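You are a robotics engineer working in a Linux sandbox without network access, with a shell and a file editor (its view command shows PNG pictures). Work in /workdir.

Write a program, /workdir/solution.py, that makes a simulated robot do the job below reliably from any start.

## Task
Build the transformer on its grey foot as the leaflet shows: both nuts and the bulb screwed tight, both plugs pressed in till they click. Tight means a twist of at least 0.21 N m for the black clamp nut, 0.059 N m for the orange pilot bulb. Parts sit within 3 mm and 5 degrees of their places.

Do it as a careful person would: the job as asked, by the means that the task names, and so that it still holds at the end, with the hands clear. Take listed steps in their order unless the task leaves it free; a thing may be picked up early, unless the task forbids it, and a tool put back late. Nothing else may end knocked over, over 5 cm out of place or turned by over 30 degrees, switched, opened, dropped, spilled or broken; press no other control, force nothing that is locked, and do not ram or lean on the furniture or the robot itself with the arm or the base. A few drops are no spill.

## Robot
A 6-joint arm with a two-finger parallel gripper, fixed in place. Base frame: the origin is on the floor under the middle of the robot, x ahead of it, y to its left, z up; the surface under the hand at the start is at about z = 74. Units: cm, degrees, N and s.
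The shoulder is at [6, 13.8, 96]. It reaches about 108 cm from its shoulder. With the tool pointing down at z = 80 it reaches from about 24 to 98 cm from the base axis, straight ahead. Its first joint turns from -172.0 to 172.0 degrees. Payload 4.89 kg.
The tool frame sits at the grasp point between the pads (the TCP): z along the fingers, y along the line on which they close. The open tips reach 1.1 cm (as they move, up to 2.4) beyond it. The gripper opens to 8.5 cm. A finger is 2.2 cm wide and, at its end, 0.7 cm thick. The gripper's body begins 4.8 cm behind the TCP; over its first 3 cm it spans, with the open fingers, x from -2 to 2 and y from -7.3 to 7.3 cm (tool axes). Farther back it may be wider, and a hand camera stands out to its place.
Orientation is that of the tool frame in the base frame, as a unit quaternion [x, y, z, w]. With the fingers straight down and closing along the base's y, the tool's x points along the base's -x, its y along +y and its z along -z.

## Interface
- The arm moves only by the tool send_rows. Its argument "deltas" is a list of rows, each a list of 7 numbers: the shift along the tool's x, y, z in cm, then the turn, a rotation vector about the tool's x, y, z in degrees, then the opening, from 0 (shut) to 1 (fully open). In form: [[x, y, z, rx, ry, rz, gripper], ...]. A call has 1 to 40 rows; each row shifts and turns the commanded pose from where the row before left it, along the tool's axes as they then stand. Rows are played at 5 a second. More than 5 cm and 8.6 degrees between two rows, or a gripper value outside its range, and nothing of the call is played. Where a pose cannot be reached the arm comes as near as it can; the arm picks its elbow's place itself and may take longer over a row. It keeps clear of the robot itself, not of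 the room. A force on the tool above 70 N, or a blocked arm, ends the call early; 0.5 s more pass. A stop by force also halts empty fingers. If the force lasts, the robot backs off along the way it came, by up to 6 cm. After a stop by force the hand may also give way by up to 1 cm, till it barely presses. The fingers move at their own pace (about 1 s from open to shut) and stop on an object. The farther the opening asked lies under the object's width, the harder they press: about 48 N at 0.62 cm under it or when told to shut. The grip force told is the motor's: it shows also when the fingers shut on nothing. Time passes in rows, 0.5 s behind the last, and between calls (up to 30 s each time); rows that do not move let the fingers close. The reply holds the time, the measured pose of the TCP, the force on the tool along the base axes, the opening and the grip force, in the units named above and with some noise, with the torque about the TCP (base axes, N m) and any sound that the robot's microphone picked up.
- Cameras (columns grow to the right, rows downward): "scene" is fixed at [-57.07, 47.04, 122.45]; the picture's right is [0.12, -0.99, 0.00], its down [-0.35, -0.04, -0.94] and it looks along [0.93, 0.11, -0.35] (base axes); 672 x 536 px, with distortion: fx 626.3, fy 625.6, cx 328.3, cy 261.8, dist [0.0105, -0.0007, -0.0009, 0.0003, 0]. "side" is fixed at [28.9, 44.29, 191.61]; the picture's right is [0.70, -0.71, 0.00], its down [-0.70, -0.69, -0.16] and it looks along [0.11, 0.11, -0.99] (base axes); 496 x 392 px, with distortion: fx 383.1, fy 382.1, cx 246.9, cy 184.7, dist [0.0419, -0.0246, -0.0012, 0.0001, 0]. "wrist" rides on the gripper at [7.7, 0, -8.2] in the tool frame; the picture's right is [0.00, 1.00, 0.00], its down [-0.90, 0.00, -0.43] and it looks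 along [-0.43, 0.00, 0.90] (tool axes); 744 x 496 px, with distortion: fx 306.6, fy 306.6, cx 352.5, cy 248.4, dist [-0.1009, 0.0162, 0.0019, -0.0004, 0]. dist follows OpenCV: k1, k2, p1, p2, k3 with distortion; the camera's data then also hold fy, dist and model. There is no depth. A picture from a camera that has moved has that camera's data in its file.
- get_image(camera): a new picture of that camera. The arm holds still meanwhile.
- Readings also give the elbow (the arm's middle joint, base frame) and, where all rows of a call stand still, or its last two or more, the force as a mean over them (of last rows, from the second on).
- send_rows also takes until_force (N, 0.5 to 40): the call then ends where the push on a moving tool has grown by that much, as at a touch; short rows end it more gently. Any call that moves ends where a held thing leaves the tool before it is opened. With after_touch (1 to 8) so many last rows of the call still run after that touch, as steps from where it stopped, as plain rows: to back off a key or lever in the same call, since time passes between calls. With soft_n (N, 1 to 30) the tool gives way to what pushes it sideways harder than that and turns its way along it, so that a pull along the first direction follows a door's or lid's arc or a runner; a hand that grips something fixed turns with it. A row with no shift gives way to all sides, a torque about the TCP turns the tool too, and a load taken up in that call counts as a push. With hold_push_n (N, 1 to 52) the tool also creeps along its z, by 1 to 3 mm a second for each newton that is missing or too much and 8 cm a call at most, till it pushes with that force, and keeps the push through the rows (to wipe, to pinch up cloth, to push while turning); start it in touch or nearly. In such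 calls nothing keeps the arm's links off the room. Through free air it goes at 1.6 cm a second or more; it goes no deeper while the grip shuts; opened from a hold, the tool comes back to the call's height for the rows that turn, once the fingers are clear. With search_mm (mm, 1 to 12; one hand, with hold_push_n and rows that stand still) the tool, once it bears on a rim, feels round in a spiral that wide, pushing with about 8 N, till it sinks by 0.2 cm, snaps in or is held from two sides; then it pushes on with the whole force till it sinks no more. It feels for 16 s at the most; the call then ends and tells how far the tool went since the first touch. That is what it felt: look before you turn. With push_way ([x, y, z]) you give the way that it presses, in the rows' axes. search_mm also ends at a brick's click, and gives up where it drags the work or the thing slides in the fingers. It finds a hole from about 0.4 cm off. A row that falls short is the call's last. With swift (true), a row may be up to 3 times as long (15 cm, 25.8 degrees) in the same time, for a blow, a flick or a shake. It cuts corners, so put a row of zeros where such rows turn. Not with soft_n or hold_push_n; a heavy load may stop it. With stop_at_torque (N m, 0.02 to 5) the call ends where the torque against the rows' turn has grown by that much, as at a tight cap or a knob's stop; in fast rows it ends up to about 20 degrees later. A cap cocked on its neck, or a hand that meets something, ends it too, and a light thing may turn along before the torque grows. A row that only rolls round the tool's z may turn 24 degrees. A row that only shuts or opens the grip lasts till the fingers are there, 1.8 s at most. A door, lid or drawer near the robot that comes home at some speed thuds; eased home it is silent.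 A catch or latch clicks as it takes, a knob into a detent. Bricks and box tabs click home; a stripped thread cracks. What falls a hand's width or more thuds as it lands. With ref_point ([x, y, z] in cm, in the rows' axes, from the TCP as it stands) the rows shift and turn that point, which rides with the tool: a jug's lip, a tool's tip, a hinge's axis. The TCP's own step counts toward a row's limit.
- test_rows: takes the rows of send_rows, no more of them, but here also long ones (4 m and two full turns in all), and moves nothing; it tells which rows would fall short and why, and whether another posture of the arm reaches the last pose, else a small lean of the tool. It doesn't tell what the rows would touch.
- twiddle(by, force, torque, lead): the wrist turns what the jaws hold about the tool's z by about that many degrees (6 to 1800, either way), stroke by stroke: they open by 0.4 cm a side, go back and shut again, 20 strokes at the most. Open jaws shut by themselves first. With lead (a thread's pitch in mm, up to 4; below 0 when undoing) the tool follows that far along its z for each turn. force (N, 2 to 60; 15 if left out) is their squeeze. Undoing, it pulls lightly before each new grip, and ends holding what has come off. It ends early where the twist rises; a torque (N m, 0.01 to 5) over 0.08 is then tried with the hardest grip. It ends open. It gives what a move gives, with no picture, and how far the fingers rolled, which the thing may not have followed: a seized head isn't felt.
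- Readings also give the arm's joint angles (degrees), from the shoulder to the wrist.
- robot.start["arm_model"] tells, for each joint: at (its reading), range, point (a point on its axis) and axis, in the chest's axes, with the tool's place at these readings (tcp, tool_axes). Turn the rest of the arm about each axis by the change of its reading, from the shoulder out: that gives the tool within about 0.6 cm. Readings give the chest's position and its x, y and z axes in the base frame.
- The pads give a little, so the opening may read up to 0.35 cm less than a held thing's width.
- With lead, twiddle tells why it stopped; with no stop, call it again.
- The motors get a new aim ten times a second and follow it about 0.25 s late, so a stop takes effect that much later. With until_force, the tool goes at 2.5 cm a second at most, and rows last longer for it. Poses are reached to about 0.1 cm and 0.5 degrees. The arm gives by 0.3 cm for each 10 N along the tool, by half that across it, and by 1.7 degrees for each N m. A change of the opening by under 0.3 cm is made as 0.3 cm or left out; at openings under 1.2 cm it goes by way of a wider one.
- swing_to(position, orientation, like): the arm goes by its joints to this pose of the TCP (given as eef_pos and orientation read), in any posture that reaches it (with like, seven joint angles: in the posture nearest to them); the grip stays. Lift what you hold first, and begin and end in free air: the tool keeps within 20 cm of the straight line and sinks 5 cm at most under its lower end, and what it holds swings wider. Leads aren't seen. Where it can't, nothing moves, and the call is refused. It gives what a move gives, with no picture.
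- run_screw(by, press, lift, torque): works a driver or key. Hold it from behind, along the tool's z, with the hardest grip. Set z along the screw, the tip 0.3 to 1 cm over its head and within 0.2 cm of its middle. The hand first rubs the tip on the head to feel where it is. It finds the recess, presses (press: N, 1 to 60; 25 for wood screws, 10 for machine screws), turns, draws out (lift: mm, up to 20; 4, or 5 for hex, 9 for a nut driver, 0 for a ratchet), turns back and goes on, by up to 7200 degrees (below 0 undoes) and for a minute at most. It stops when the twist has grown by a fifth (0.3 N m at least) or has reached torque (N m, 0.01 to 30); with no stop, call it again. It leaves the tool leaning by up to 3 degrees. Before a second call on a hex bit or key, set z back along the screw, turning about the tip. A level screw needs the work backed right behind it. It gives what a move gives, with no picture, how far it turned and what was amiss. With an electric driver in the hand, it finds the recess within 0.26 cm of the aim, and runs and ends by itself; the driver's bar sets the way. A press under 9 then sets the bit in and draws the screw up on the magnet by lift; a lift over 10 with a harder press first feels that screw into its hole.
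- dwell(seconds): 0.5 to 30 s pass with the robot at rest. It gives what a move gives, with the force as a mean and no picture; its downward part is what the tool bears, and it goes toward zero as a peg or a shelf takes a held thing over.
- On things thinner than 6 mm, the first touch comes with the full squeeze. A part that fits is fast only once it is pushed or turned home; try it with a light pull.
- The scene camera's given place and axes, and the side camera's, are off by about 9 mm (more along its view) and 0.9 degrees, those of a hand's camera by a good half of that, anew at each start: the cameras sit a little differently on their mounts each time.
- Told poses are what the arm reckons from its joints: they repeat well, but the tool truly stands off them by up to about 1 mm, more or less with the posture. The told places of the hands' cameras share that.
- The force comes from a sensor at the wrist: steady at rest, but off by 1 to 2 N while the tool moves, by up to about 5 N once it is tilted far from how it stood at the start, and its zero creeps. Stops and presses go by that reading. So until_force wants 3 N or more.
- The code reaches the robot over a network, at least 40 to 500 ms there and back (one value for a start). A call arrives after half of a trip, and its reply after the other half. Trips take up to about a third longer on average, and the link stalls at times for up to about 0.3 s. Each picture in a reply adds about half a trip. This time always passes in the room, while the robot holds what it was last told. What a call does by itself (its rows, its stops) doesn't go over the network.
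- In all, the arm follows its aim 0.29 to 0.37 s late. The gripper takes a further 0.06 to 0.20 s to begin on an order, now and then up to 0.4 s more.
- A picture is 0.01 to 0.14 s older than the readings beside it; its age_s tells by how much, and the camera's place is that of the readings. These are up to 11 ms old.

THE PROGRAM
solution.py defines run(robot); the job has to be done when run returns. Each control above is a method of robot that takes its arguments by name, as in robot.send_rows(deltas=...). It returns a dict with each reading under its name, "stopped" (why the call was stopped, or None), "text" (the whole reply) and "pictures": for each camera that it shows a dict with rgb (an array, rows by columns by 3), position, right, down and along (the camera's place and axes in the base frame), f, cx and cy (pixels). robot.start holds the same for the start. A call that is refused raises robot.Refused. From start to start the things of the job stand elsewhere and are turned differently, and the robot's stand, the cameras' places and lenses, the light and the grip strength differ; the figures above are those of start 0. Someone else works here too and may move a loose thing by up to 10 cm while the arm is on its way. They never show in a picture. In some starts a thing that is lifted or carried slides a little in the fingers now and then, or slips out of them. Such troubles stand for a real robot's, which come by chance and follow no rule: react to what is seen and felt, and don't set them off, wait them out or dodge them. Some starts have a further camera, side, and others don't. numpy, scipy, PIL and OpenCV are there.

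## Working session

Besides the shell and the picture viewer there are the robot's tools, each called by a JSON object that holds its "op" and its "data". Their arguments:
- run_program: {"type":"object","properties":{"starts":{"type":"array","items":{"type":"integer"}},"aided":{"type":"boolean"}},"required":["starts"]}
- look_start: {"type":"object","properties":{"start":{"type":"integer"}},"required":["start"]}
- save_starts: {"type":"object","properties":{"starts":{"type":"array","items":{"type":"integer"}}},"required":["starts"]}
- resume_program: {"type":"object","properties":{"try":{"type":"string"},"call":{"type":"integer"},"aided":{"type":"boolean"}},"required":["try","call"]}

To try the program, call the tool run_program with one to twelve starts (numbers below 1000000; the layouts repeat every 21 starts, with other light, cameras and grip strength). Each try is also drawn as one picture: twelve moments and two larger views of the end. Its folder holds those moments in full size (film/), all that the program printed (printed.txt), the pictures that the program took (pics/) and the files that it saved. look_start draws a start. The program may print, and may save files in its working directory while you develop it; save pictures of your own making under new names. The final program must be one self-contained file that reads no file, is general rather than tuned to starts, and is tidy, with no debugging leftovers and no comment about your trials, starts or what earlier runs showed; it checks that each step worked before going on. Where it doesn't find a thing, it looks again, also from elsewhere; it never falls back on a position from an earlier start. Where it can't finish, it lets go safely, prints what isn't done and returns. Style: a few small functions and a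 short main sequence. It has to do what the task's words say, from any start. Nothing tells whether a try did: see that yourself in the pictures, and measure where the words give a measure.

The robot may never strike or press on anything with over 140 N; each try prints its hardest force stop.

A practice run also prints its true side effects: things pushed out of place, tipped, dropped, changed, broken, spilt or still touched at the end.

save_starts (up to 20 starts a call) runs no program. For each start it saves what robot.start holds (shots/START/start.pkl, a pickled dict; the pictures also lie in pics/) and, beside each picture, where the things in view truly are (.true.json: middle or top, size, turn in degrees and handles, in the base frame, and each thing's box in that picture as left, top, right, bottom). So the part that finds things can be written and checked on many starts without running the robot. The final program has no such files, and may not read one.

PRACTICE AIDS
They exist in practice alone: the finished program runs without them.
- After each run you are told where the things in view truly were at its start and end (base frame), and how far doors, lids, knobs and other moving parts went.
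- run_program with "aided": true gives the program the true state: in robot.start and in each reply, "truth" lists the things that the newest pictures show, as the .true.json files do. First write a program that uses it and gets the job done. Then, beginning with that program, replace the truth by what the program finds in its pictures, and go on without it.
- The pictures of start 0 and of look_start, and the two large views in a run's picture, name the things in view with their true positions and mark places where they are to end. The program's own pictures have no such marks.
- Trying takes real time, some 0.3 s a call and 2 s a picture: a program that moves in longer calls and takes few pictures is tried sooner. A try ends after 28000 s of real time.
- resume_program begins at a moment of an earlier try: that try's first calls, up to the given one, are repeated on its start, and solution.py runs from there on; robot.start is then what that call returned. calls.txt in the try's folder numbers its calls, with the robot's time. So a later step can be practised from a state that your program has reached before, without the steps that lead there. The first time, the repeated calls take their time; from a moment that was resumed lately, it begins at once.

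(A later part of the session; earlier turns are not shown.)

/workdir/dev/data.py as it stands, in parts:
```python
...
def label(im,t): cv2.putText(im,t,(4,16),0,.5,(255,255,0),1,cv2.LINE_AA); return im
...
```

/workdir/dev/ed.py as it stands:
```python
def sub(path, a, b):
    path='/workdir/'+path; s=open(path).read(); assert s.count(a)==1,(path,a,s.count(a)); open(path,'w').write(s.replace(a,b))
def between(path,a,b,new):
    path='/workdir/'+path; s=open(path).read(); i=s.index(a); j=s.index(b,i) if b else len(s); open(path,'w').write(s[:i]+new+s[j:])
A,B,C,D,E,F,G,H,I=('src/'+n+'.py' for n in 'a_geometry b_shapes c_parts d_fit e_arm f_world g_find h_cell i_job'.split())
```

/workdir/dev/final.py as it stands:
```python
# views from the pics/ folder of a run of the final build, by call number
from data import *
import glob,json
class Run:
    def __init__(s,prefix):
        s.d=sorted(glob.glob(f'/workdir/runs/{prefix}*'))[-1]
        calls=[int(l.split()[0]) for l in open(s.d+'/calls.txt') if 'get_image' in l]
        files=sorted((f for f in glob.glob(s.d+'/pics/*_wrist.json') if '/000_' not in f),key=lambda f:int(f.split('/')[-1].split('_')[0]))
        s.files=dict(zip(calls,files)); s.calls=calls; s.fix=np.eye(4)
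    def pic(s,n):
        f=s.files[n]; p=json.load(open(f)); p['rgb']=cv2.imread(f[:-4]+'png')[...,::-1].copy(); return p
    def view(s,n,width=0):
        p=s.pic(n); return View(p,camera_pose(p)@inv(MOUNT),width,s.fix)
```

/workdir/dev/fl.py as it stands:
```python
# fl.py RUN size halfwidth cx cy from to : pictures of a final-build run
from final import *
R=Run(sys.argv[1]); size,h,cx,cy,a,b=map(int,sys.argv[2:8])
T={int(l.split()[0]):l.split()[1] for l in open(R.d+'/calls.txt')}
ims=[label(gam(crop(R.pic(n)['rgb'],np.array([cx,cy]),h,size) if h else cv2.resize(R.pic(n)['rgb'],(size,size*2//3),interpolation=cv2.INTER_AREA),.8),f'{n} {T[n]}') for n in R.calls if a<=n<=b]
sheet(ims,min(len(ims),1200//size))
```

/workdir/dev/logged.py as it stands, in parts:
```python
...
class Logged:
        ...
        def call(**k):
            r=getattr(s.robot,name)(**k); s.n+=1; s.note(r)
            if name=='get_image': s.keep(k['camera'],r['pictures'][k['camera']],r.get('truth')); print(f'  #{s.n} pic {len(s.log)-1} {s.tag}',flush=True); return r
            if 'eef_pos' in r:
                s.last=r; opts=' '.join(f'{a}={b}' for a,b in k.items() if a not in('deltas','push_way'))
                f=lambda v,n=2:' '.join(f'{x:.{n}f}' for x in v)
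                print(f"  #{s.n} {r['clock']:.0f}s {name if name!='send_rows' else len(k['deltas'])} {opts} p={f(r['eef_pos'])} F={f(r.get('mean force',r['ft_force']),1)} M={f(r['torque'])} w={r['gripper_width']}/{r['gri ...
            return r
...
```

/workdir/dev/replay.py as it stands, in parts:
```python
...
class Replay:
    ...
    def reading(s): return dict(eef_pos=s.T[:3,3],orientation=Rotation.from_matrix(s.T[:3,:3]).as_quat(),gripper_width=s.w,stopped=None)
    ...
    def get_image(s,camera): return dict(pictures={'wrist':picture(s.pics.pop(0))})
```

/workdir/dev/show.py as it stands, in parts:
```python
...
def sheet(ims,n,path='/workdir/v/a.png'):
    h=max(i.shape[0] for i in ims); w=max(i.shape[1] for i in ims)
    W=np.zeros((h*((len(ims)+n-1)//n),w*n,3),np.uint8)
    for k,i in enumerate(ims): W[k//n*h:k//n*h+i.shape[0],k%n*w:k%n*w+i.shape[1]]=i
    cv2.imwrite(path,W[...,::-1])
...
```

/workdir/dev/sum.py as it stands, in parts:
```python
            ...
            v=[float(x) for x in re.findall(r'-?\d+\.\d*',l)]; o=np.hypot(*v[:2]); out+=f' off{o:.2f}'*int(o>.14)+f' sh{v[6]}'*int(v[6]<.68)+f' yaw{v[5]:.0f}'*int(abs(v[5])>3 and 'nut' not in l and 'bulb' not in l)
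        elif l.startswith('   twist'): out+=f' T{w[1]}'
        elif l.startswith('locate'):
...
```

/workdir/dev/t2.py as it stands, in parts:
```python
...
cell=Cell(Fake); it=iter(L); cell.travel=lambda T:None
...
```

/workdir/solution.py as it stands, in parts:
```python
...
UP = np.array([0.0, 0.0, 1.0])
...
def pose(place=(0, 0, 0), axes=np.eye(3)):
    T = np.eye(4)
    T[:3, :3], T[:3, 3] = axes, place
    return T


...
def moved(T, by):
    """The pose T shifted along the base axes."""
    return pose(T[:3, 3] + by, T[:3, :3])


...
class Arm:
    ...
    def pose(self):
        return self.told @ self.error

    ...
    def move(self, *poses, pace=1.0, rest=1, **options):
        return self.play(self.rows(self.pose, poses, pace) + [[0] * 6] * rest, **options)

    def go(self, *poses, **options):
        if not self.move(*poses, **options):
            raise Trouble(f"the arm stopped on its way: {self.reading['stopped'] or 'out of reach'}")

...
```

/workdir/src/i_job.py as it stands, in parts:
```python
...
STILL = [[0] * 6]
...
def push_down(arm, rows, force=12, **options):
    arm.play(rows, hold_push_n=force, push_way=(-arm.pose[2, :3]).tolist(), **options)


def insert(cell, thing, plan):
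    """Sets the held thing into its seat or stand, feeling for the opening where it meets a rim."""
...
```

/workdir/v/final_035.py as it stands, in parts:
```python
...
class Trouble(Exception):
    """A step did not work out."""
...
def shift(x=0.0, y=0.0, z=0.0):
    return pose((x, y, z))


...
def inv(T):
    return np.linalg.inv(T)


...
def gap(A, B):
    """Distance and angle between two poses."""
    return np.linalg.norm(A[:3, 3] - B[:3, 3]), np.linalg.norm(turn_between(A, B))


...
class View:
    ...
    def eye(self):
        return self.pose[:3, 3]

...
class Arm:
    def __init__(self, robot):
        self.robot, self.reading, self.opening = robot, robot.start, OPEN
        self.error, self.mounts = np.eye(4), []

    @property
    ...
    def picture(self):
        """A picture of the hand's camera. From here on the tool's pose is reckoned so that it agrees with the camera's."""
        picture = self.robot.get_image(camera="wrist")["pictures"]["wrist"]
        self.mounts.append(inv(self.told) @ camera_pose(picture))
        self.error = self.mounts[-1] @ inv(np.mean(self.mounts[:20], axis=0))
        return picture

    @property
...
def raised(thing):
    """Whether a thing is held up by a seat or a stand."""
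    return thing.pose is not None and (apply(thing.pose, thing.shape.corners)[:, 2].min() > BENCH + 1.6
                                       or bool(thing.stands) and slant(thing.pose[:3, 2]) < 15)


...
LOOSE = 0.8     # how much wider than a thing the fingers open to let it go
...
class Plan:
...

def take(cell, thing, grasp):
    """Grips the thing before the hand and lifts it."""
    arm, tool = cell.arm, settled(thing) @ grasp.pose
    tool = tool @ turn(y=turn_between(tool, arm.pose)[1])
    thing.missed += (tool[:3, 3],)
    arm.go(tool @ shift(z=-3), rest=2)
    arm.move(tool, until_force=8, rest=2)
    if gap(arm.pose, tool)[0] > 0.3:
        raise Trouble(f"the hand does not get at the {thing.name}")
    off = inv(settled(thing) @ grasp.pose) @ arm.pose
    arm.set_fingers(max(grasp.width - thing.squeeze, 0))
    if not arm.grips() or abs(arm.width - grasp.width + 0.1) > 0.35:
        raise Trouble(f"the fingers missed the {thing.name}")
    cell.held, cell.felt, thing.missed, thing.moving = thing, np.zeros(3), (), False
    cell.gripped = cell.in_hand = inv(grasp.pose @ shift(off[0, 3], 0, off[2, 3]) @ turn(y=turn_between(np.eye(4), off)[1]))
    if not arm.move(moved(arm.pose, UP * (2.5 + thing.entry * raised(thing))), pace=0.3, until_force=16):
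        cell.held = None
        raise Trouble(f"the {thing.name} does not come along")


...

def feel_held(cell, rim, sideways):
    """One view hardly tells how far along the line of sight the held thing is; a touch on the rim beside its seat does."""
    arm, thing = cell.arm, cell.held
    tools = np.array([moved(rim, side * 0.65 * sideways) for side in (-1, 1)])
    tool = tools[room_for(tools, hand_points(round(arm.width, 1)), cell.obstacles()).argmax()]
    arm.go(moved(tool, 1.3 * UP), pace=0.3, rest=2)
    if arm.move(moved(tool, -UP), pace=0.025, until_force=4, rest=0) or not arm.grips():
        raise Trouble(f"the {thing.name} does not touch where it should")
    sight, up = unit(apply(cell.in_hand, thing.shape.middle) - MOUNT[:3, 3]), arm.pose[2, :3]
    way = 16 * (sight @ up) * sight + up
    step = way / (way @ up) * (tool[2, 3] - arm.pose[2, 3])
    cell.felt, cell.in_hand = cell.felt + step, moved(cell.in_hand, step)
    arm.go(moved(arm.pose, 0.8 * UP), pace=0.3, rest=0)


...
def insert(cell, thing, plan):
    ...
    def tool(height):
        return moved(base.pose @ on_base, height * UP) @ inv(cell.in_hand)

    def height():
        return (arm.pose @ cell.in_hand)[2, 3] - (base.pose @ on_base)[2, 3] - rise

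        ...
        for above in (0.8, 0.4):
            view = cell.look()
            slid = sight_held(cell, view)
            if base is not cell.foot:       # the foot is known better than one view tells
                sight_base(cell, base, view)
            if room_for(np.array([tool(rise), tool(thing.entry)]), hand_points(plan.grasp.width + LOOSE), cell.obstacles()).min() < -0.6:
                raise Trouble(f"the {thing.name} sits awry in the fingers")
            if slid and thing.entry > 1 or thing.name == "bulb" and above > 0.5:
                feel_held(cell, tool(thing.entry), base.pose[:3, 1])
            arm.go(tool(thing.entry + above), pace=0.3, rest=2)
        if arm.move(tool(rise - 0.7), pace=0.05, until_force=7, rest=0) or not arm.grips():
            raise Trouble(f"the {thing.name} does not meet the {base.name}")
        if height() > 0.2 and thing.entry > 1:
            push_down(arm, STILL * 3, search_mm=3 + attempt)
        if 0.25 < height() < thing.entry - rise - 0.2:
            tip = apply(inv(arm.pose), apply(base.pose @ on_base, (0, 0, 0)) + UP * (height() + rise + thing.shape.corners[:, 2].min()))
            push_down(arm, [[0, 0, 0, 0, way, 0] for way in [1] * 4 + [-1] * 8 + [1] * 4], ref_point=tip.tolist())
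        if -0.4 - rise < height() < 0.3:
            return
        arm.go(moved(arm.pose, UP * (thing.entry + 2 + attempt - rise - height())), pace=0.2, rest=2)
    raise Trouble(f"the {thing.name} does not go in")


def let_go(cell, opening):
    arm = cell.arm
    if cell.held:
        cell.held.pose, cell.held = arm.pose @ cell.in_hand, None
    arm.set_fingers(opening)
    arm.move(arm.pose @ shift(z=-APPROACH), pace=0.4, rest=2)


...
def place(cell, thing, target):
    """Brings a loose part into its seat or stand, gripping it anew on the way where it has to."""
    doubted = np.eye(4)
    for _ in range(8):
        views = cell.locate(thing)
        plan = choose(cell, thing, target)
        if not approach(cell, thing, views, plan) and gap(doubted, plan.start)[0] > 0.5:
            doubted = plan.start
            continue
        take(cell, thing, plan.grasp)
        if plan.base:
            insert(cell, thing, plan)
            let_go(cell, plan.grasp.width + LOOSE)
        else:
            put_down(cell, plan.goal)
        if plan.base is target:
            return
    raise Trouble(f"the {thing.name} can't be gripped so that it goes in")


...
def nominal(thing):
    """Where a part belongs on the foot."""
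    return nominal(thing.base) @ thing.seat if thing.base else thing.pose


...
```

View /workdir/v/a.png

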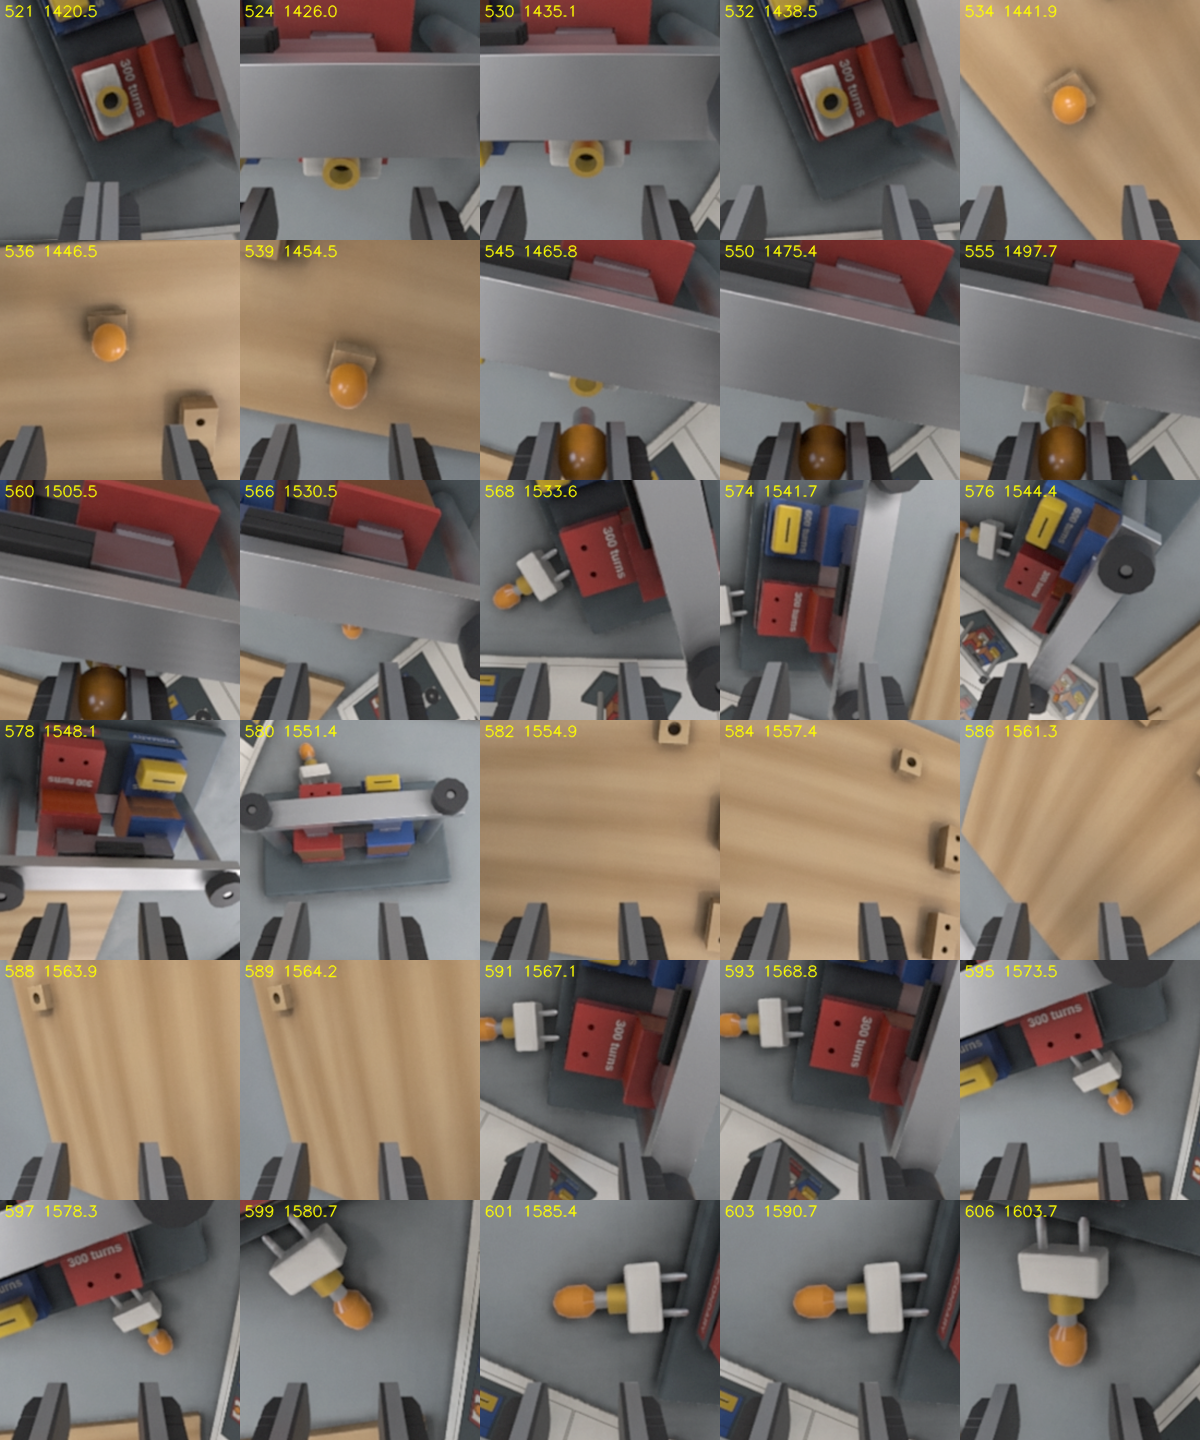

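```bash
cd /workdir/dev && OMP_NUM_THREADS=1 python fl.py 035_start675216 400 55 352 305 545 555; sed -n '540,566p' ../runs/035_start675216/calls.txt | tr '\n' ';'; cat > t.py <<'E'
from final import *
R=Run('035_start675216')
for n in (524,530,539,545,550,555,560,566):
    T=R.view(n).tool; print(n,T[:3,3],T[:3,0],T[:3,2])
E
OMP_NUM_THREADS=1 python t.py
```

```text
540 1456.0 s send_rows;541 1458.4 s send_rows;542 1460.2 s send_rows;543 1462.7 s send_rows;544 1465.7 s send_rows;545 1465.8 s get_image;546 1467.9 s send_rows;547 1472.9 s send_rows;548 1473.9 s send_rows;549 1475.3 s send_rows;550 1475.4 s get_image;551 1476.9 s send_rows;552 1478.3 s send_rows;553 1495.8 s send_rows;554 1497.6 s send_rows;555 1497.7 s get_image;556 1500.2 s send_rows;557 1503.0 s send_rows;558 1504.0 s send_rows;559 1505.4 s send_rows;560 1505.5 s get_image;561 1507.0 s send_rows;562 1508.8 s send_rows;563 1526.3 s send_rows;564 1528.6 s send_rows;565 1530.4 s send_rows;566 1530.5 s get_image;524 [39.33 62.31 86.53] [-0.93 -0.36 -0.  ] [ 0. -0. -1.]
530 [39.37 62.25 87.48] [-0.93 -0.36 -0.  ] [ 0. -0. -1.]
539 [77.12 52.68 83.75] [-0.9  -0.41 -0.13] [ 0.12  0.05 -0.99]
545 [38.97 62.21 88.42] [-0.81 -0.57 -0.14] [ 0.13  0.06 -0.99]
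550 [39.4  62.29 86.8 ] [-0.81 -0.57 -0.15] [ 0.13  0.07 -0.99]
555 [39.16 62.22 87.59] [-0.81 -0.56 -0.15] [ 0.13  0.07 -0.99]
560 [38.13 61.5  87.97] [-0.79 -0.55 -0.26] [ 0.23  0.13 -0.96]
566 [36.93 60.63 91.04] [-0.78 -0.56 -0.27] [ 0.23  0.15 -0.96]
```

View /workdir/v/a.png

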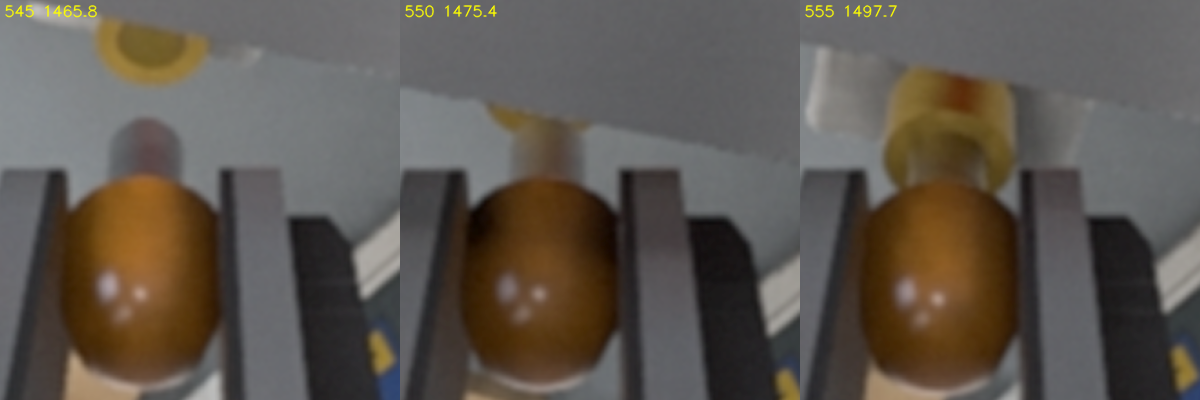

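```bash
cd /workdir && cat > dev/exp1.py <<'E'
import sys; sys.path.insert(0,'/workdir/dev')
from logged import *
from i_job import *
def run(robot):
    arm=Arm(robot)
    if 'eef_pos' not in arm.reading: arm.call('dwell',seconds=.5)
    arm.opening=1.8-0.28
    start=arm.pose; print(start[:3,3])
    def truth():
        r=robot.get_image(camera='wrist'); print([(t['name'][:9],t['centre'],t['tilt']) for t in r.get('truth',[]) if 'bulb' in t['name']])
    truth()
    side=np.array([-0.934,-0.358,0]); c=moved(start,(0.19,0.01,-1.2))
    for s in (-1.0,-0.8,-0.65,0.65,0.8,-0.45,0.45,0):
        arm.go(moved(c,s*side),pace=.3,rest=2); f0=arm.reading['ft_force'][2]
        arm.move(moved(c,s*side-2*UP),pace=.025,until_force=4 if s else 7,rest=0); p=arm.pose
        print(s,'touch',p[:3,3],np.array(arm.reading['ft_force']),bool(arm.reading['stopped']))
        out=[]
        for i in range(14):
            arm.move(moved(arm.pose,0.06*UP),rest=2); out.append((arm.pose[2,3]-p[2,3],arm.reading['ft_force'][2]-f0))
            if out[-1][0]>.45 or out[-1][1]<-4.5 and s: break
        print('   ',' '.join(f'{a:.2f}/{b:.1f}' for a,b in out))
        if out[-1][1]<-3: truth(); break
        arm.go(moved(arm.pose,UP*(c[2,3]-arm.pose[2,3])),pace=.3)
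E
printf "import sys; sys.path.insert(0,'/workdir/dev')\nfrom exp1 import run\n" > solution.py
```

```text
(no output)
```

{"op": "resume_program", "data": {"try": "runs/035_start675216", "call": 544, "aided": true}}

```text
start 675216: the program ran to its end; ended at 1599 s after 87 calls; force stops 0; side effects: trafo bulb is still touched; picture: runs/036_start675216/film.png
truly, at the start (base frame, cm): transformer foot middle [37.0, 57.7, 81.3], turned 111.0 degrees; iron core middle [10.2, 42.6, 78.8], turned -21.0 degrees; blue coil middle [8.5, 83.0, 76.6], turned -48.0 degrees; red coil middle [57.5, 55.4, 77.5], turned -117.0 degrees; iron yoke middle [16.0, 66.5, 75.9], turned -78.0 degrees; rubber saddle middle [18.9, 58.4, 75.2], turned -69.0 degrees; clamp bar middle [3.1, 68.9, 76.2], turned 18.0 degrees; black clamp nut middle [65.0, 64.7, 75.7], turned 102.0 degrees; black clamp nut middle [83.0, 49.7, 75.7], turned -10.0 degrees; yellow link plug middle [60.5, 39.4, 75.0], turned 8.0 degrees; white bulb holder middle [74.8, 77.0, 74.9], turned 126.0 degrees; orange pilot bulb middle [76.3, 51.1, 75.8], turned -75.0 degrees; left transformer parts board middle [6.9, 57.5, 74.8], turned 18.0 degrees; transformer leaflet middle [38.0, 83.1, 87.3], turned 0.0 degrees
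truly, at the end (base frame, cm): transformer foot middle [36.9, 57.7, 81.3], turned 111.0 degrees; iron core middle [36.0, 57.3, 79.7], turned -69.0 degrees; blue coil middle [39.1, 54.8, 80.4], turned 111.0 degrees; red coil middle [36.6, 61.3, 80.4], turned 109.0 degrees; iron yoke middle [36.0, 57.4, 84.6], turned -69.0 degrees; rubber saddle middle [36.0, 57.4, 85.5], turned -69.0 degrees; clamp bar middle [36.0, 57.3, 86.7], turned 111.0 degrees; black clamp nut middle [33.0, 65.0, 88.0], turned 170.0 degrees; black clamp nut middle [38.9, 49.7, 88.0], turned 57.0 degrees; yellow link plug middle [41.9, 55.9, 79.8], turned -69.0 degrees; white bulb holder middle [39.4, 62.3, 80.3], turned -71.0 degrees; orange pilot bulb middle [39.4, 62.3, 85.0], turned -128.0 degrees; transformer leaflet middle [38.0, 83.1, 87.3], turned 0.0 degrees; right transformer parts board middle [69.5, 57.9, 75.2], turned 9.0 degrees; left transformer parts board middle [6.8, 57.5, 74.8], turned 18.0 degrees
[39.01 62.26 88.4 ]
[('white bul', [39.4, 62.3, 80.3], 0), ('orange pi', [39.2, 62.4, 86.3], 2)]
-1.0 touch [40.18 62.7  86.14] [1.8 1.1 0.2] True
    0.15/-0.6 0.15/-0.9 0.23/-0.4 0.22/-0.5 0.35/-0.3 0.34/-0.5 0.44/-0.7 0.52/-0.3
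-0.8 touch [40.04 62.57 86.32] [-0.1  0.1  0.9] True
    0.00/0.5 0.11/0.4 0.21/0.4 0.21/0.8 0.30/0.4 0.30/0.4 0.42/-0.1 0.53/0.6
-0.65 touch [39.77 62.5  86.31] [0.2 0.6 0.9] True
    0.00/0.3 0.13/0.2 0.22/0.0 0.22/0.2 0.32/-0.1 0.31/-0.1 0.43/0.2 0.53/0.3
0.65 touch [38.61 62.   86.31] [-0.4 -0.1  0.7] True
    0.01/-0.1 0.13/-0.2 0.23/-0.5 0.22/-0.3 0.31/0.0 0.30/-0.3 0.41/0.0 0.52/-0.6
0.8 touch [38.43 62.04 86.32] [-0.3  0.4  1.1] True
    0.00/0.5 0.12/0.0 0.21/-0.3 0.20/-0.1 0.31/-0.5 0.30/-0.5 0.39/-0.4 0.51/0.0
-0.45 touch [39.6  62.42 86.3 ] [-0.4  0.4  0.6] True
    0.00/0.2 0.12/-0.1 0.21/-0.4 0.21/-0.6 0.31/0.0 0.31/0.0 0.42/0.1 0.53/-0.2
0.45 touch [38.79 62.12 86.32] [-0.2  0.   1.4] True
    0.01/0.3 0.12/0.2 0.22/-0.4 0.21/0.0 0.31/-0.8 0.38/-0.8 0.47/-0.4
0 touch [39.19 62.22 85.89] [-0.5 -0.2  0.9] True
    0.00/0.7 0.03/-1.3 0.04/-1.3 0.24/0.4 0.23/-0.1 0.36/0.2 0.45/0.1
```

```bash
cd /workdir && python - <<'E'
s=open('dev/exp1.py').read()
s=s[:s.index("    for s in (")]+'''    for s in (0,.25,-.25):
        arm.go(moved(c,s*side),pace=.3,rest=2); f0=arm.reading['ft_force'][2]
        arm.move(moved(c,s*side-2*UP),pace=.05,until_force=7,rest=0); p=arm.pose
        print(s,'touch',p[:3,3],np.array(arm.reading['ft_force']))
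        t=arm.reading['clock']; push_down(arm,STILL*3,search_mm=3); p=arm.pose
        print('search',p[:3,3],np.array(arm.reading['ft_force']),arm.reading['stopped'],arm.reading['clock']-t); truth()
        out=[]
        for i in range(20):
            arm.move(moved(arm.pose,0.06*UP),rest=2); out.append((arm.pose[2,3]-p[2,3],arm.reading['ft_force'][2]-f0))
            if out[-1][0]>.7: break
        print('   ',' '.join(f'{a:.2f}/{b:.1f}' for a,b in out)); truth()
        if min(b for a,b in out)<-3: break
        arm.go(moved(arm.pose,UP*(c[2,3]-arm.pose[2,3])),pace=.3)
'''
open('dev/exp1.py','w').write(s)
E
```

```text
(no output)
```

{"op": "resume_program", "data": {"try": "runs/035_start675216", "call": 544, "aided": true}}

```text
start 675216: the program ran to its end; ended at 1515 s after 26 calls; force stops 0; side effects: trafo bulb is still touched; picture: runs/037_start675216/film.png
truly, at the start (base frame, cm): transformer foot middle [37.0, 57.7, 81.3], turned 111.0 degrees; iron core middle [10.2, 42.6, 78.8], turned -21.0 degrees; blue coil middle [8.5, 83.0, 76.6], turned -48.0 degrees; red coil middle [57.5, 55.4, 77.5], turned -117.0 degrees; iron yoke middle [16.0, 66.5, 75.9], turned -78.0 degrees; rubber saddle middle [18.9, 58.4, 75.2], turned -69.0 degrees; clamp bar middle [3.1, 68.9, 76.2], turned 18.0 degrees; black clamp nut middle [65.0, 64.7, 75.7], turned 102.0 degrees; black clamp nut middle [83.0, 49.7, 75.7], turned -10.0 degrees; yellow link plug middle [60.5, 39.4, 75.0], turned 8.0 degrees; white bulb holder middle [74.8, 77.0, 74.9], turned 126.0 degrees; orange pilot bulb middle [76.3, 51.1, 75.8], turned -75.0 degrees; left transformer parts board middle [6.9, 57.5, 74.8], turned 18.0 degrees; transformer leaflet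 middle [38.0, 83.1, 87.3], turned 0.0 degrees
truly, at the end (base frame, cm): transformer foot middle [36.9, 57.7, 81.3], turned 111.0 degrees; iron core middle [35.9, 57.3, 79.7], turned -69.0 degrees; blue coil middle [39.0, 54.7, 80.5], turned 111.0 degrees; red coil middle [36.4, 61.3, 80.7], turned 111.0 degrees; iron yoke middle [35.7, 57.3, 84.6], turned -69.0 degrees; rubber saddle middle [35.7, 57.3, 85.5], turned -69.0 degrees; clamp bar middle [36.0, 57.3, 86.7], turned 111.0 degrees; black clamp nut middle [33.0, 65.0, 88.0], turned 170.0 degrees; black clamp nut middle [38.9, 49.7, 88.0], turned 57.0 degrees; yellow link plug middle [41.8, 55.8, 80.0], turned -69.0 degrees; white bulb holder middle [39.2, 62.4, 80.9], turned -69.0 degrees; orange pilot bulb middle [39.0, 62.4, 84.3], turned -129.0 degrees; transformer leaflet middle [38.0, 83.1, 87.3], turned 0.0 degrees; right transformer parts board middle [69.5, 57.9, 75.2], turned 9.0 degrees; left transformer parts board middle [6.8, 57.5, 74.8], turned 18.0 degrees
[39.01 62.26 88.4 ]
[('white bul', [39.4, 62.3, 80.3], 0), ('orange pi', [39.2, 62.4, 86.3], 2)]
0 touch [39.15 62.36 85.93] [0.  0.  0.8]
search [38.98 62.22 85.81] [ 5.6 -0.9  9.9] None 17.40000000000009
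[('white bul', [39.3, 62.3, 80.3], 1), ('orange pi', [39.2, 62.3, 83.8], 2)]
    0.01/6.7 0.01/6.9 0.01/5.0 0.01/3.0 0.01/3.1 0.01/0.9 -0.01/1.2 0.00/-0.9 0.04/-1.8 0.07/-1.7 0.08/-2.3 0.12/-3.4 0.16/-3.5 0.22/-3.6 0.26/-3.6 0.27/-3.8 0.34/-4.6 0.43/-6.1 0.46/-6.1 0.54/-7.1
[('white bul', [39.2, 62.4, 80.9], 4), ('orange pi', [39.0, 62.4, 84.3], 4)]
```

```bash
cd /workdir && for d in runs/033*; do sed -n '/== bulb/,$p' $d/log.txt | grep twiddle | sed "s/.* \([0-9]*\)s twiddle.*rolled': \([0-9.]*\), 'strokes': \([0-9]*\).*/\1s \2 \3/" | tr '\n' ';'; echo; done; grep -B1 twiddle runs/035_start438777/calls.txt | tail -12 | tr '\n' ';'; echo; awk '/get_image/{printf "%s(%d) ",$1,$2}' runs/035_start438777/calls.txt | cut -c700-2400; cd dev; OMP_NUM_THREADS=1 python fl.py 035_start438777 240 90 352 250 555 603
```

```text
1440s 1028.0 8;
1310s 1010.0 7;1334s 38.0 2;
1410s 1010.0 7;1434s 46.0 2;
1100s 1060.0 7;1121s 9.0 2;
1159s 1060.0 7;1180s 9.0 2;
1305s 1023.0 8;
1248s 1060.0 7;1268s 9.0 2;
1352s 1026.0 8;
1433s 1000.0 7;1456s 82.0 3;
--;413 1237.6 s send_rows;414 1304.0 s twiddle;415 1368.4 s twiddle;416 1405.1 s twiddle;--;543 1784.2 s send_rows;544 1849.2 s twiddle;545 1872.6 s twiddle;--;582 1946.8 s send_rows;583 1959.9 s twiddle;
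246(650) 248(654) 250(669) 252(674) 258(711) 260(716) 262(722) 264(727) 266(731) 268(734) 274(766) 276(772) 278(778) 280(782) 282(786) 284(790) 286(794) 288(798) 290(802) 292(806) 294(809) 296(813) 298(827) 300(833) 303(845) 312(863) 314(867) 316(871) 318(876) 320(880) 322(883) 325(891) 331(904) 333(907) 339(920) 341(925) 343(929) 345(933) 348(942) 354(956) 356(959) 361(968) 363(973) 366(978) 384(1172) 386(1176) 388(1180) 390(1184) 393(1194) 399(1209) 401(1211) 406(1220) 408(1224) 411(1232) 422(1415) 424(1419) 426(1424) 428(1427) 431(1437) 437(1456) 439(1458) 446(1490) 448(1495) 451(1503) 457(1520) 459(1525) 461(1529) 463(1533) 466(1559) 478(1591) 480(1595) 483(1605) 489(1621) 491(1624) 498(1656) 500(1660) 503(1668) 510(1693) 512(1697) 514(1701) 516(1706) 519(1714) 525(1729) 530(1741) 536(1769) 538(1773) 541(1779) 552(1884) 554(1888) 560(1898) 562(1902) 564(1906) 566(1911) 568(1915) 570(1919) 572(1923) 574(1929) 575(1930) 577(1934) 580(1942) 589(1969) 591(1973) 594(1979) 600(1990) 602(1994) 
```

View /workdir/v/a.png

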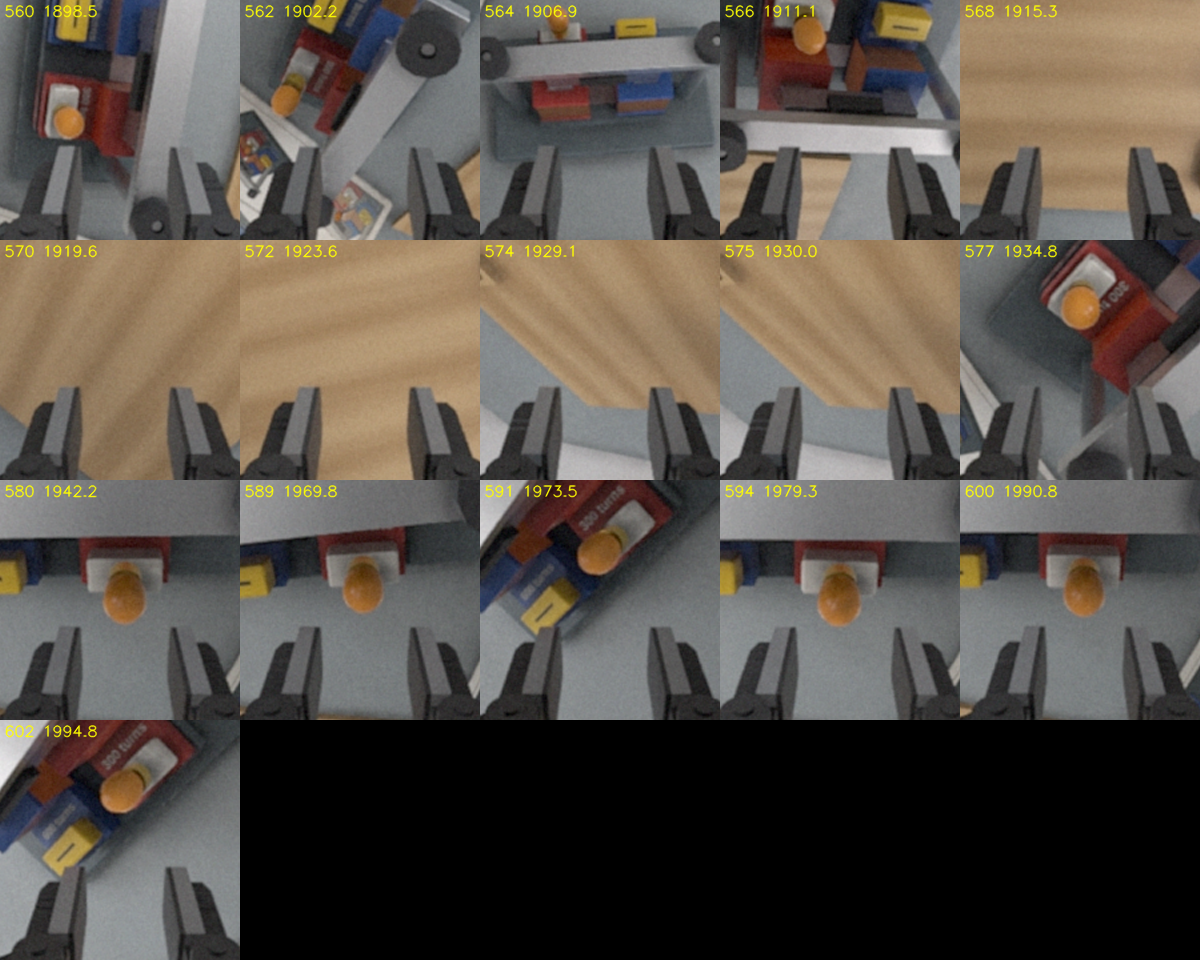

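```bash
cd /workdir/dev; awk '/get_image/{printf "%s(%d) ",$1,$2}' ../runs/035_start438777/calls.txt | cut -c480-720; cat > t.py <<'E'
from final import *
R=Run('035_start438777')
ims=[label(gam(cv2.resize(R.pic(n)['rgb'][:400,110:600],(300,245),interpolation=cv2.INTER_AREA),.8),str(n)) for n in (220,222,250,252,298,300,303,325)if n in R.files]
sheet(ims,4)
E
OMP_NUM_THREADS=1 python t.py
```

```text
97) 184(501) 186(505) 188(509) 191(519) 202(544) 204(548) 206(552) 208(557) 210(561) 212(564) 214(571) 216(575) 218(582) 220(586) 226(607) 228(612) 230(618) 232(622) 234(626) 236(631) 238(635) 240(639) 242(643) 244(647) 246(650) 248(654) 250
```

View /workdir/v/a.png

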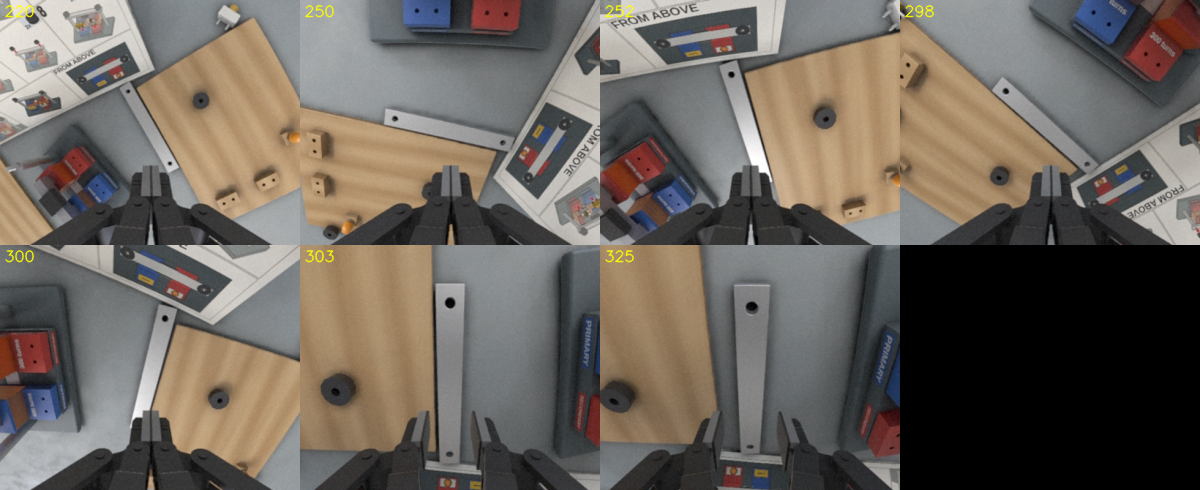

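```bash
cd /workdir; grep -l "^drag" runs/*/log.txt; grep -l "def drag" runs/*/solution.py v/*.py dev/*.py; f=$(grep -l "def drag" runs/*/solution.py | head -1); [ -n "$f" ] && sed -n '/^def drag/,/^def [a-ce-z]/p' $f | head -40; for f in $(grep -l "^drag" runs/*/log.txt | tail -2); do grep -A9 "^drag" $f | grep -v " pic " | cut -c1-200 | head -24; done
```

```text
runs/022_start2/log.txt
runs/023_start2/log.txt
drag bulb [ 1.93 -0.52  0.  ] lean 0.0 [  1.  23. 126. 149.  90.  29.] [0.92]
  #241 524s 2  p=48.18 6.09 90.01 F=0.7 -0.7 -1.0 M=0.17 0.04 0.06 w=0.0/35  
  #242 528s 14  p=52.71 13.86 79.38 F=-0.2 0.0 0.3 M=-0.02 -0.04 0.00 w=0.0/36  
  #244 530s 6 until_force=4 p=52.78 13.86 77.30 F=0.2 0.3 2.2 M=-0.05 0.01 0.01 w=0.0/35 stopped in row 6: touch 
  #245 533s 9 hold_push_n=7 p=54.73 13.37 76.51 F=-0.5 0.3 0.6 M=-0.06 -0.06 0.00 w=0.0/36  
  #246 534s 6  p=54.68 13.37 79.53 F=-0.2 0.2 0.1 M=-0.06 0.00 0.00 w=0.0/35  
  #247 536s 4  p=56.06 13.17 83.98 F=-0.1 0.4 0.2 M=-0.09 0.00 -0.01 w=0.0/36  
  #249 539s 10  p=58.30 13.14 83.36 F=-0.8 0.1 0.7 M=-0.03 -0.14 0.04 w=0.0/36  
--
drag nut [-4.83 -1.29  0.  ] lean 60.0 [   1.   89.   24.  170.   66. -135.] [-0.33]
  #279 600s 2  p=104.36 15.67 86.31 F=0.6 -0.8 -1.1 M=0.16 0.05 0.07 w=0.0/36 q3=23.1/23.0  
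  #280 604s 12  p=108.30 24.19 79.86 F=1.6 -2.5 0.7 M=0.13 0.15 0.34 w=0.0/35 q3=26.5/26.5  
  #282 606s 6 until_force=4 p=108.53 24.27 79.14 F=0.0 -2.4 -2.1 M=0.21 -0.12 0.25 w=0.0/36 q3=23.1/23.9  {'the forearm leant on something, up to 59 N': '', 'hardest press of base, trunk or arm so far
  #283 606s 17 hold_push_n=7 p=108.73 24.20 79.54 F=1.3 -2.2 0.1 M=0.09 0.12 0.28 w=0.0/35 q3=22.9/23.1 stopped in row 1: the arm was blocked (forearm on something outside) {'the forearm leant on some
  #284 608s 6  p=108.71 24.25 82.16 F=1.7 -2.3 0.3 M=0.10 0.14 0.29 w=0.0/36 q3=25.9/25.7  {'the forearm leant on something, up to 17 N': '', 'hardest press of base, trunk or arm so far': '49 N', 'sto
  #285 610s 7  p=100.18 19.64 82.04 F=0.2 -0.9 -1.3 M=0.14 0.03 0.04 w=0.0/36  {'hardest press of base, trunk or arm so far': '49 N', 'stops so far': 1}
  #287 617s 29  p=102.04 17.93 81.66 F=0.4 -0.8 -1.1 M=0.17 0.00 0.09 w=0.0/36  {'hardest press of base, trunk or arm so far': '49 N', 'stops so far': 1}
--
drag nut [-4.83 -1.29  0.  ] lean 60.0 [   1.   89.   25.  170.   66. -135.] [-0.3]
  #293 629s 2  p=99.04 23.76 89.58 F=1.4 -1.0 0.6 M=0.07 0.20 0.09 w=0.0/35  {'hardest press of base, trunk or arm so far': '49 N', 'stops so far': 1}
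  #294 638s 40  p=108.32 24.36 79.83 F=1.6 -2.2 0.3 M=0.11 0.16 0.32 w=0.0/36 q3=26.1/26.1  {'hardest press of base, trunk or arm so far': '49 N', 'stops so far': 1}
  #296 640s 6 until_force=4 p=108.50 24.32 78.87 F=1.5 -2.4 0.4 M=0.09 0.18 0.29 w=0.0/35 q3=23.8/23.7 stopped in row 6: the arm was blocked (forearm on something outside) {'the forearm leant on somet
  #297 644s 17 hold_push_n=7 p=106.58 23.72 79.75 F=1.4 -2.6 0.1 M=0.12 0.14 0.32 w=0.0/35 stopped in row 11: the arm was blocked (forearm on something outside) {'the forearm leant on something, up to
  #298 646s 6  p=106.58 23.74 82.73 F=1.7 -2.3 0.1 M=0.09 0.14 0.29 w=0.0/35  {'hardest press of base, trunk or arm so far': '73 N', 'stops so far': 3}
drag nut [-4.83 -1.29  0.  ] lean 52.0 [  -1.   89.   18.  148.   56. -122.] [1.14]
  #279 600s 2  p=104.87 15.65 86.54 F=0.5 -0.5 -1.0 M=0.08 0.00 0.01 w=0.0/36 q3=18.7/18.5  
  #280 602s 6  p=107.65 24.27 79.65 F=1.2 -1.8 -0.0 M=0.15 0.13 0.25 w=0.0/36 q3=19.5/19.4  
  #282 605s 6 until_force=4 p=107.65 24.27 77.61 F=1.0 -1.3 0.2 M=0.07 0.11 0.16 w=0.0/35 q3=17.4/17.4 stopped in row 6: touch 
  #283 609s 17 hold_push_n=7 p=102.92 22.91 75.99 F=4.3 -0.9 4.8 M=0.22 -0.01 0.15 w=0.0/35  
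  #284 611s 6  p=102.82 22.92 78.56 F=1.1 -1.7 -0.8 M=0.22 0.03 0.18 w=0.0/36  
  #285 612s 5  p=100.31 19.61 82.05 F=0.3 -0.7 -1.4 M=0.15 0.05 0.09 w=0.0/35  
  #287 619s 29  p=102.08 17.98 81.60 F=0.6 -0.7 -0.9 M=0.13 0.04 0.05 w=0.0/36  
--
drag nut [-4.83 -1.29  0.  ] lean 56.0 [  -2.   91.   15.  152.   54. -120.] [1.01]
  #293 634s 2  p=98.88 23.01 86.45 F=1.4 -1.2 0.5 M=0.06 0.22 0.10 w=0.0/36  
  #294 638s 20  p=107.86 24.56 79.65 F=1.3 -1.9 -0.6 M=0.17 0.06 0.25 w=0.0/36 q3=18.5/18.3  
  #296 640s 6 until_force=4 p=107.88 24.55 77.55 F=1.1 -1.7 0.0 M=0.14 0.05 0.17 w=0.0/36 q3=15.3/15.3 stopped in row 6: touch 
  #297 644s 17 hold_push_n=7 p=103.18 23.27 76.45 F=4.6 0.6 7.7 M=-0.37 0.47 0.38 w=0.0/35  
  #298 646s 6  p=103.07 23.23 78.99 F=0.8 -1.6 -0.9 M=0.13 0.00 0.15 w=0.0/35  
  #299 648s 5  p=100.57 19.93 82.01 F=0.5 -0.7 -1.7 M=0.12 0.05 0.06 w=0.0/35  
  #301 655s 29  p=102.38 18.29 81.69 F=0.5 -0.9 -1.1 M=0.14 0.00 0.06 w=0.0/35 q3=34.3/34.3  
```

```bash
cd /workdir/dev && cat > t.py <<'E'
from ed import *
sub(E,"        self.error, self.mounts = np.eye(4), []\n","        self.error, self.mounts, self.idle_force = np.eye(4), [], 0\n")
sub(E,"""        self.error = self.mounts[-1] @ inv(np.mean(self.mounts[:20], axis=0))
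""","""        self.error = self.mounts[-1] @ inv(np.mean(self.mounts[:20], axis=0))
        self.idle_force = self.reading["ft_force"][2]       # pictures are taken in free air
""")
sub(I,"def feel_held(cell, rim, sideways):","def feel_held(cell, rim):")
sub(I,"[moved(rim, side * 0.65 * sideways) for side in (-1, 1)]","[rim @ shift(y=-0.6), rim @ shift(y=0.6)]")
sub(I,"feel_held(cell, tool(thing.entry), base.pose[:3, 1])","feel_held(cell, tool(thing.entry))")
sub(I,'''def take(cell, thing, grasp):
    """Grips the thing before the hand and lifts it."""''','''def grip(cell, thing, grasp):
    """Grips the thing before the hand."""''')
sub(I,'''    if not arm.move(moved(arm.pose, UP * (2.5 + thing.entry * raised(thing))), pace=0.3, until_force=16):
        cell.held = None
        raise Trouble(f"the {thing.name} does not come along")
''','''

def caught(cell):
    """Whether a light pull shows that the held thing is fast in its seat. A harder one would pull the rest apart."""
    arm, thing, start = cell.arm, cell.held, cell.arm.pose
    if not thing.rise or gap(start @ cell.in_hand, nominal(thing))[0] > 2:
        return False
    for _ in range(20):
        arm.go(moved(arm.pose, 0.06 * UP), rest=2)
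        pull = arm.idle_force - arm.reading["ft_force"][2]
        if pull > 2 or gap(arm.pose, start)[0] > 0.4:
            break
    print("   pull", round(pull, 1), _)  # dbg
    return pull > 2


def lift(cell):
    arm, thing = cell.arm, cell.held
    if not arm.move(moved(arm.pose, UP * (2.5 + thing.entry * raised(thing))), pace=0.3, until_force=16):
        cell.held = None
        raise Trouble(f"the {thing.name} does not come along")
''')
sub(I,"        if -0.4 - rise < height() < 0.3:\n","        if -0.4 - rise < height() < 0.3 or thing.torque and caught(cell):\n")
sub(I,"""        take(cell, thing, plan.grasp)
""","""        grip(cell, thing, plan.grasp)
        if caught(cell):
            return let_go(cell, plan.grasp.width + LOOSE)
        lift(cell)
""")
sub('dev/sum.py',"        elif l.startswith('   twist')","        elif l.startswith('   pull'): out+=f' PULL{w[1]}'\n        elif l.startswith('   twist')")
E
python t.py; cat t2.py | head -50
```

```text
from leaf import *
F=firsts(); Ls,S=F['031_start40']; L=[l for l in Ls if l['cam']=='wrist' and l['n']>0]
cell=Cell(Fake); it=iter(L); cell.travel=lambda T:None
cell.look=lambda:view(next(it),cell.fix); cell.look_at=lambda *a,**k:cell.look()
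class R: start={'pictures':{'scene':picture([l for l in Ls if l['cam']=='scene'][0])}}
cell.arm.robot=R
t=time.time(); cell.survey(cell.find_furniture()); print(time.time()-t,*(f'{p.name} {p.middle.round(1) if p.pose is not None else None};' for p in (cell.foot,*cell.parts,*cell.boards)),cell.leaflet.pose[:3,3])
```

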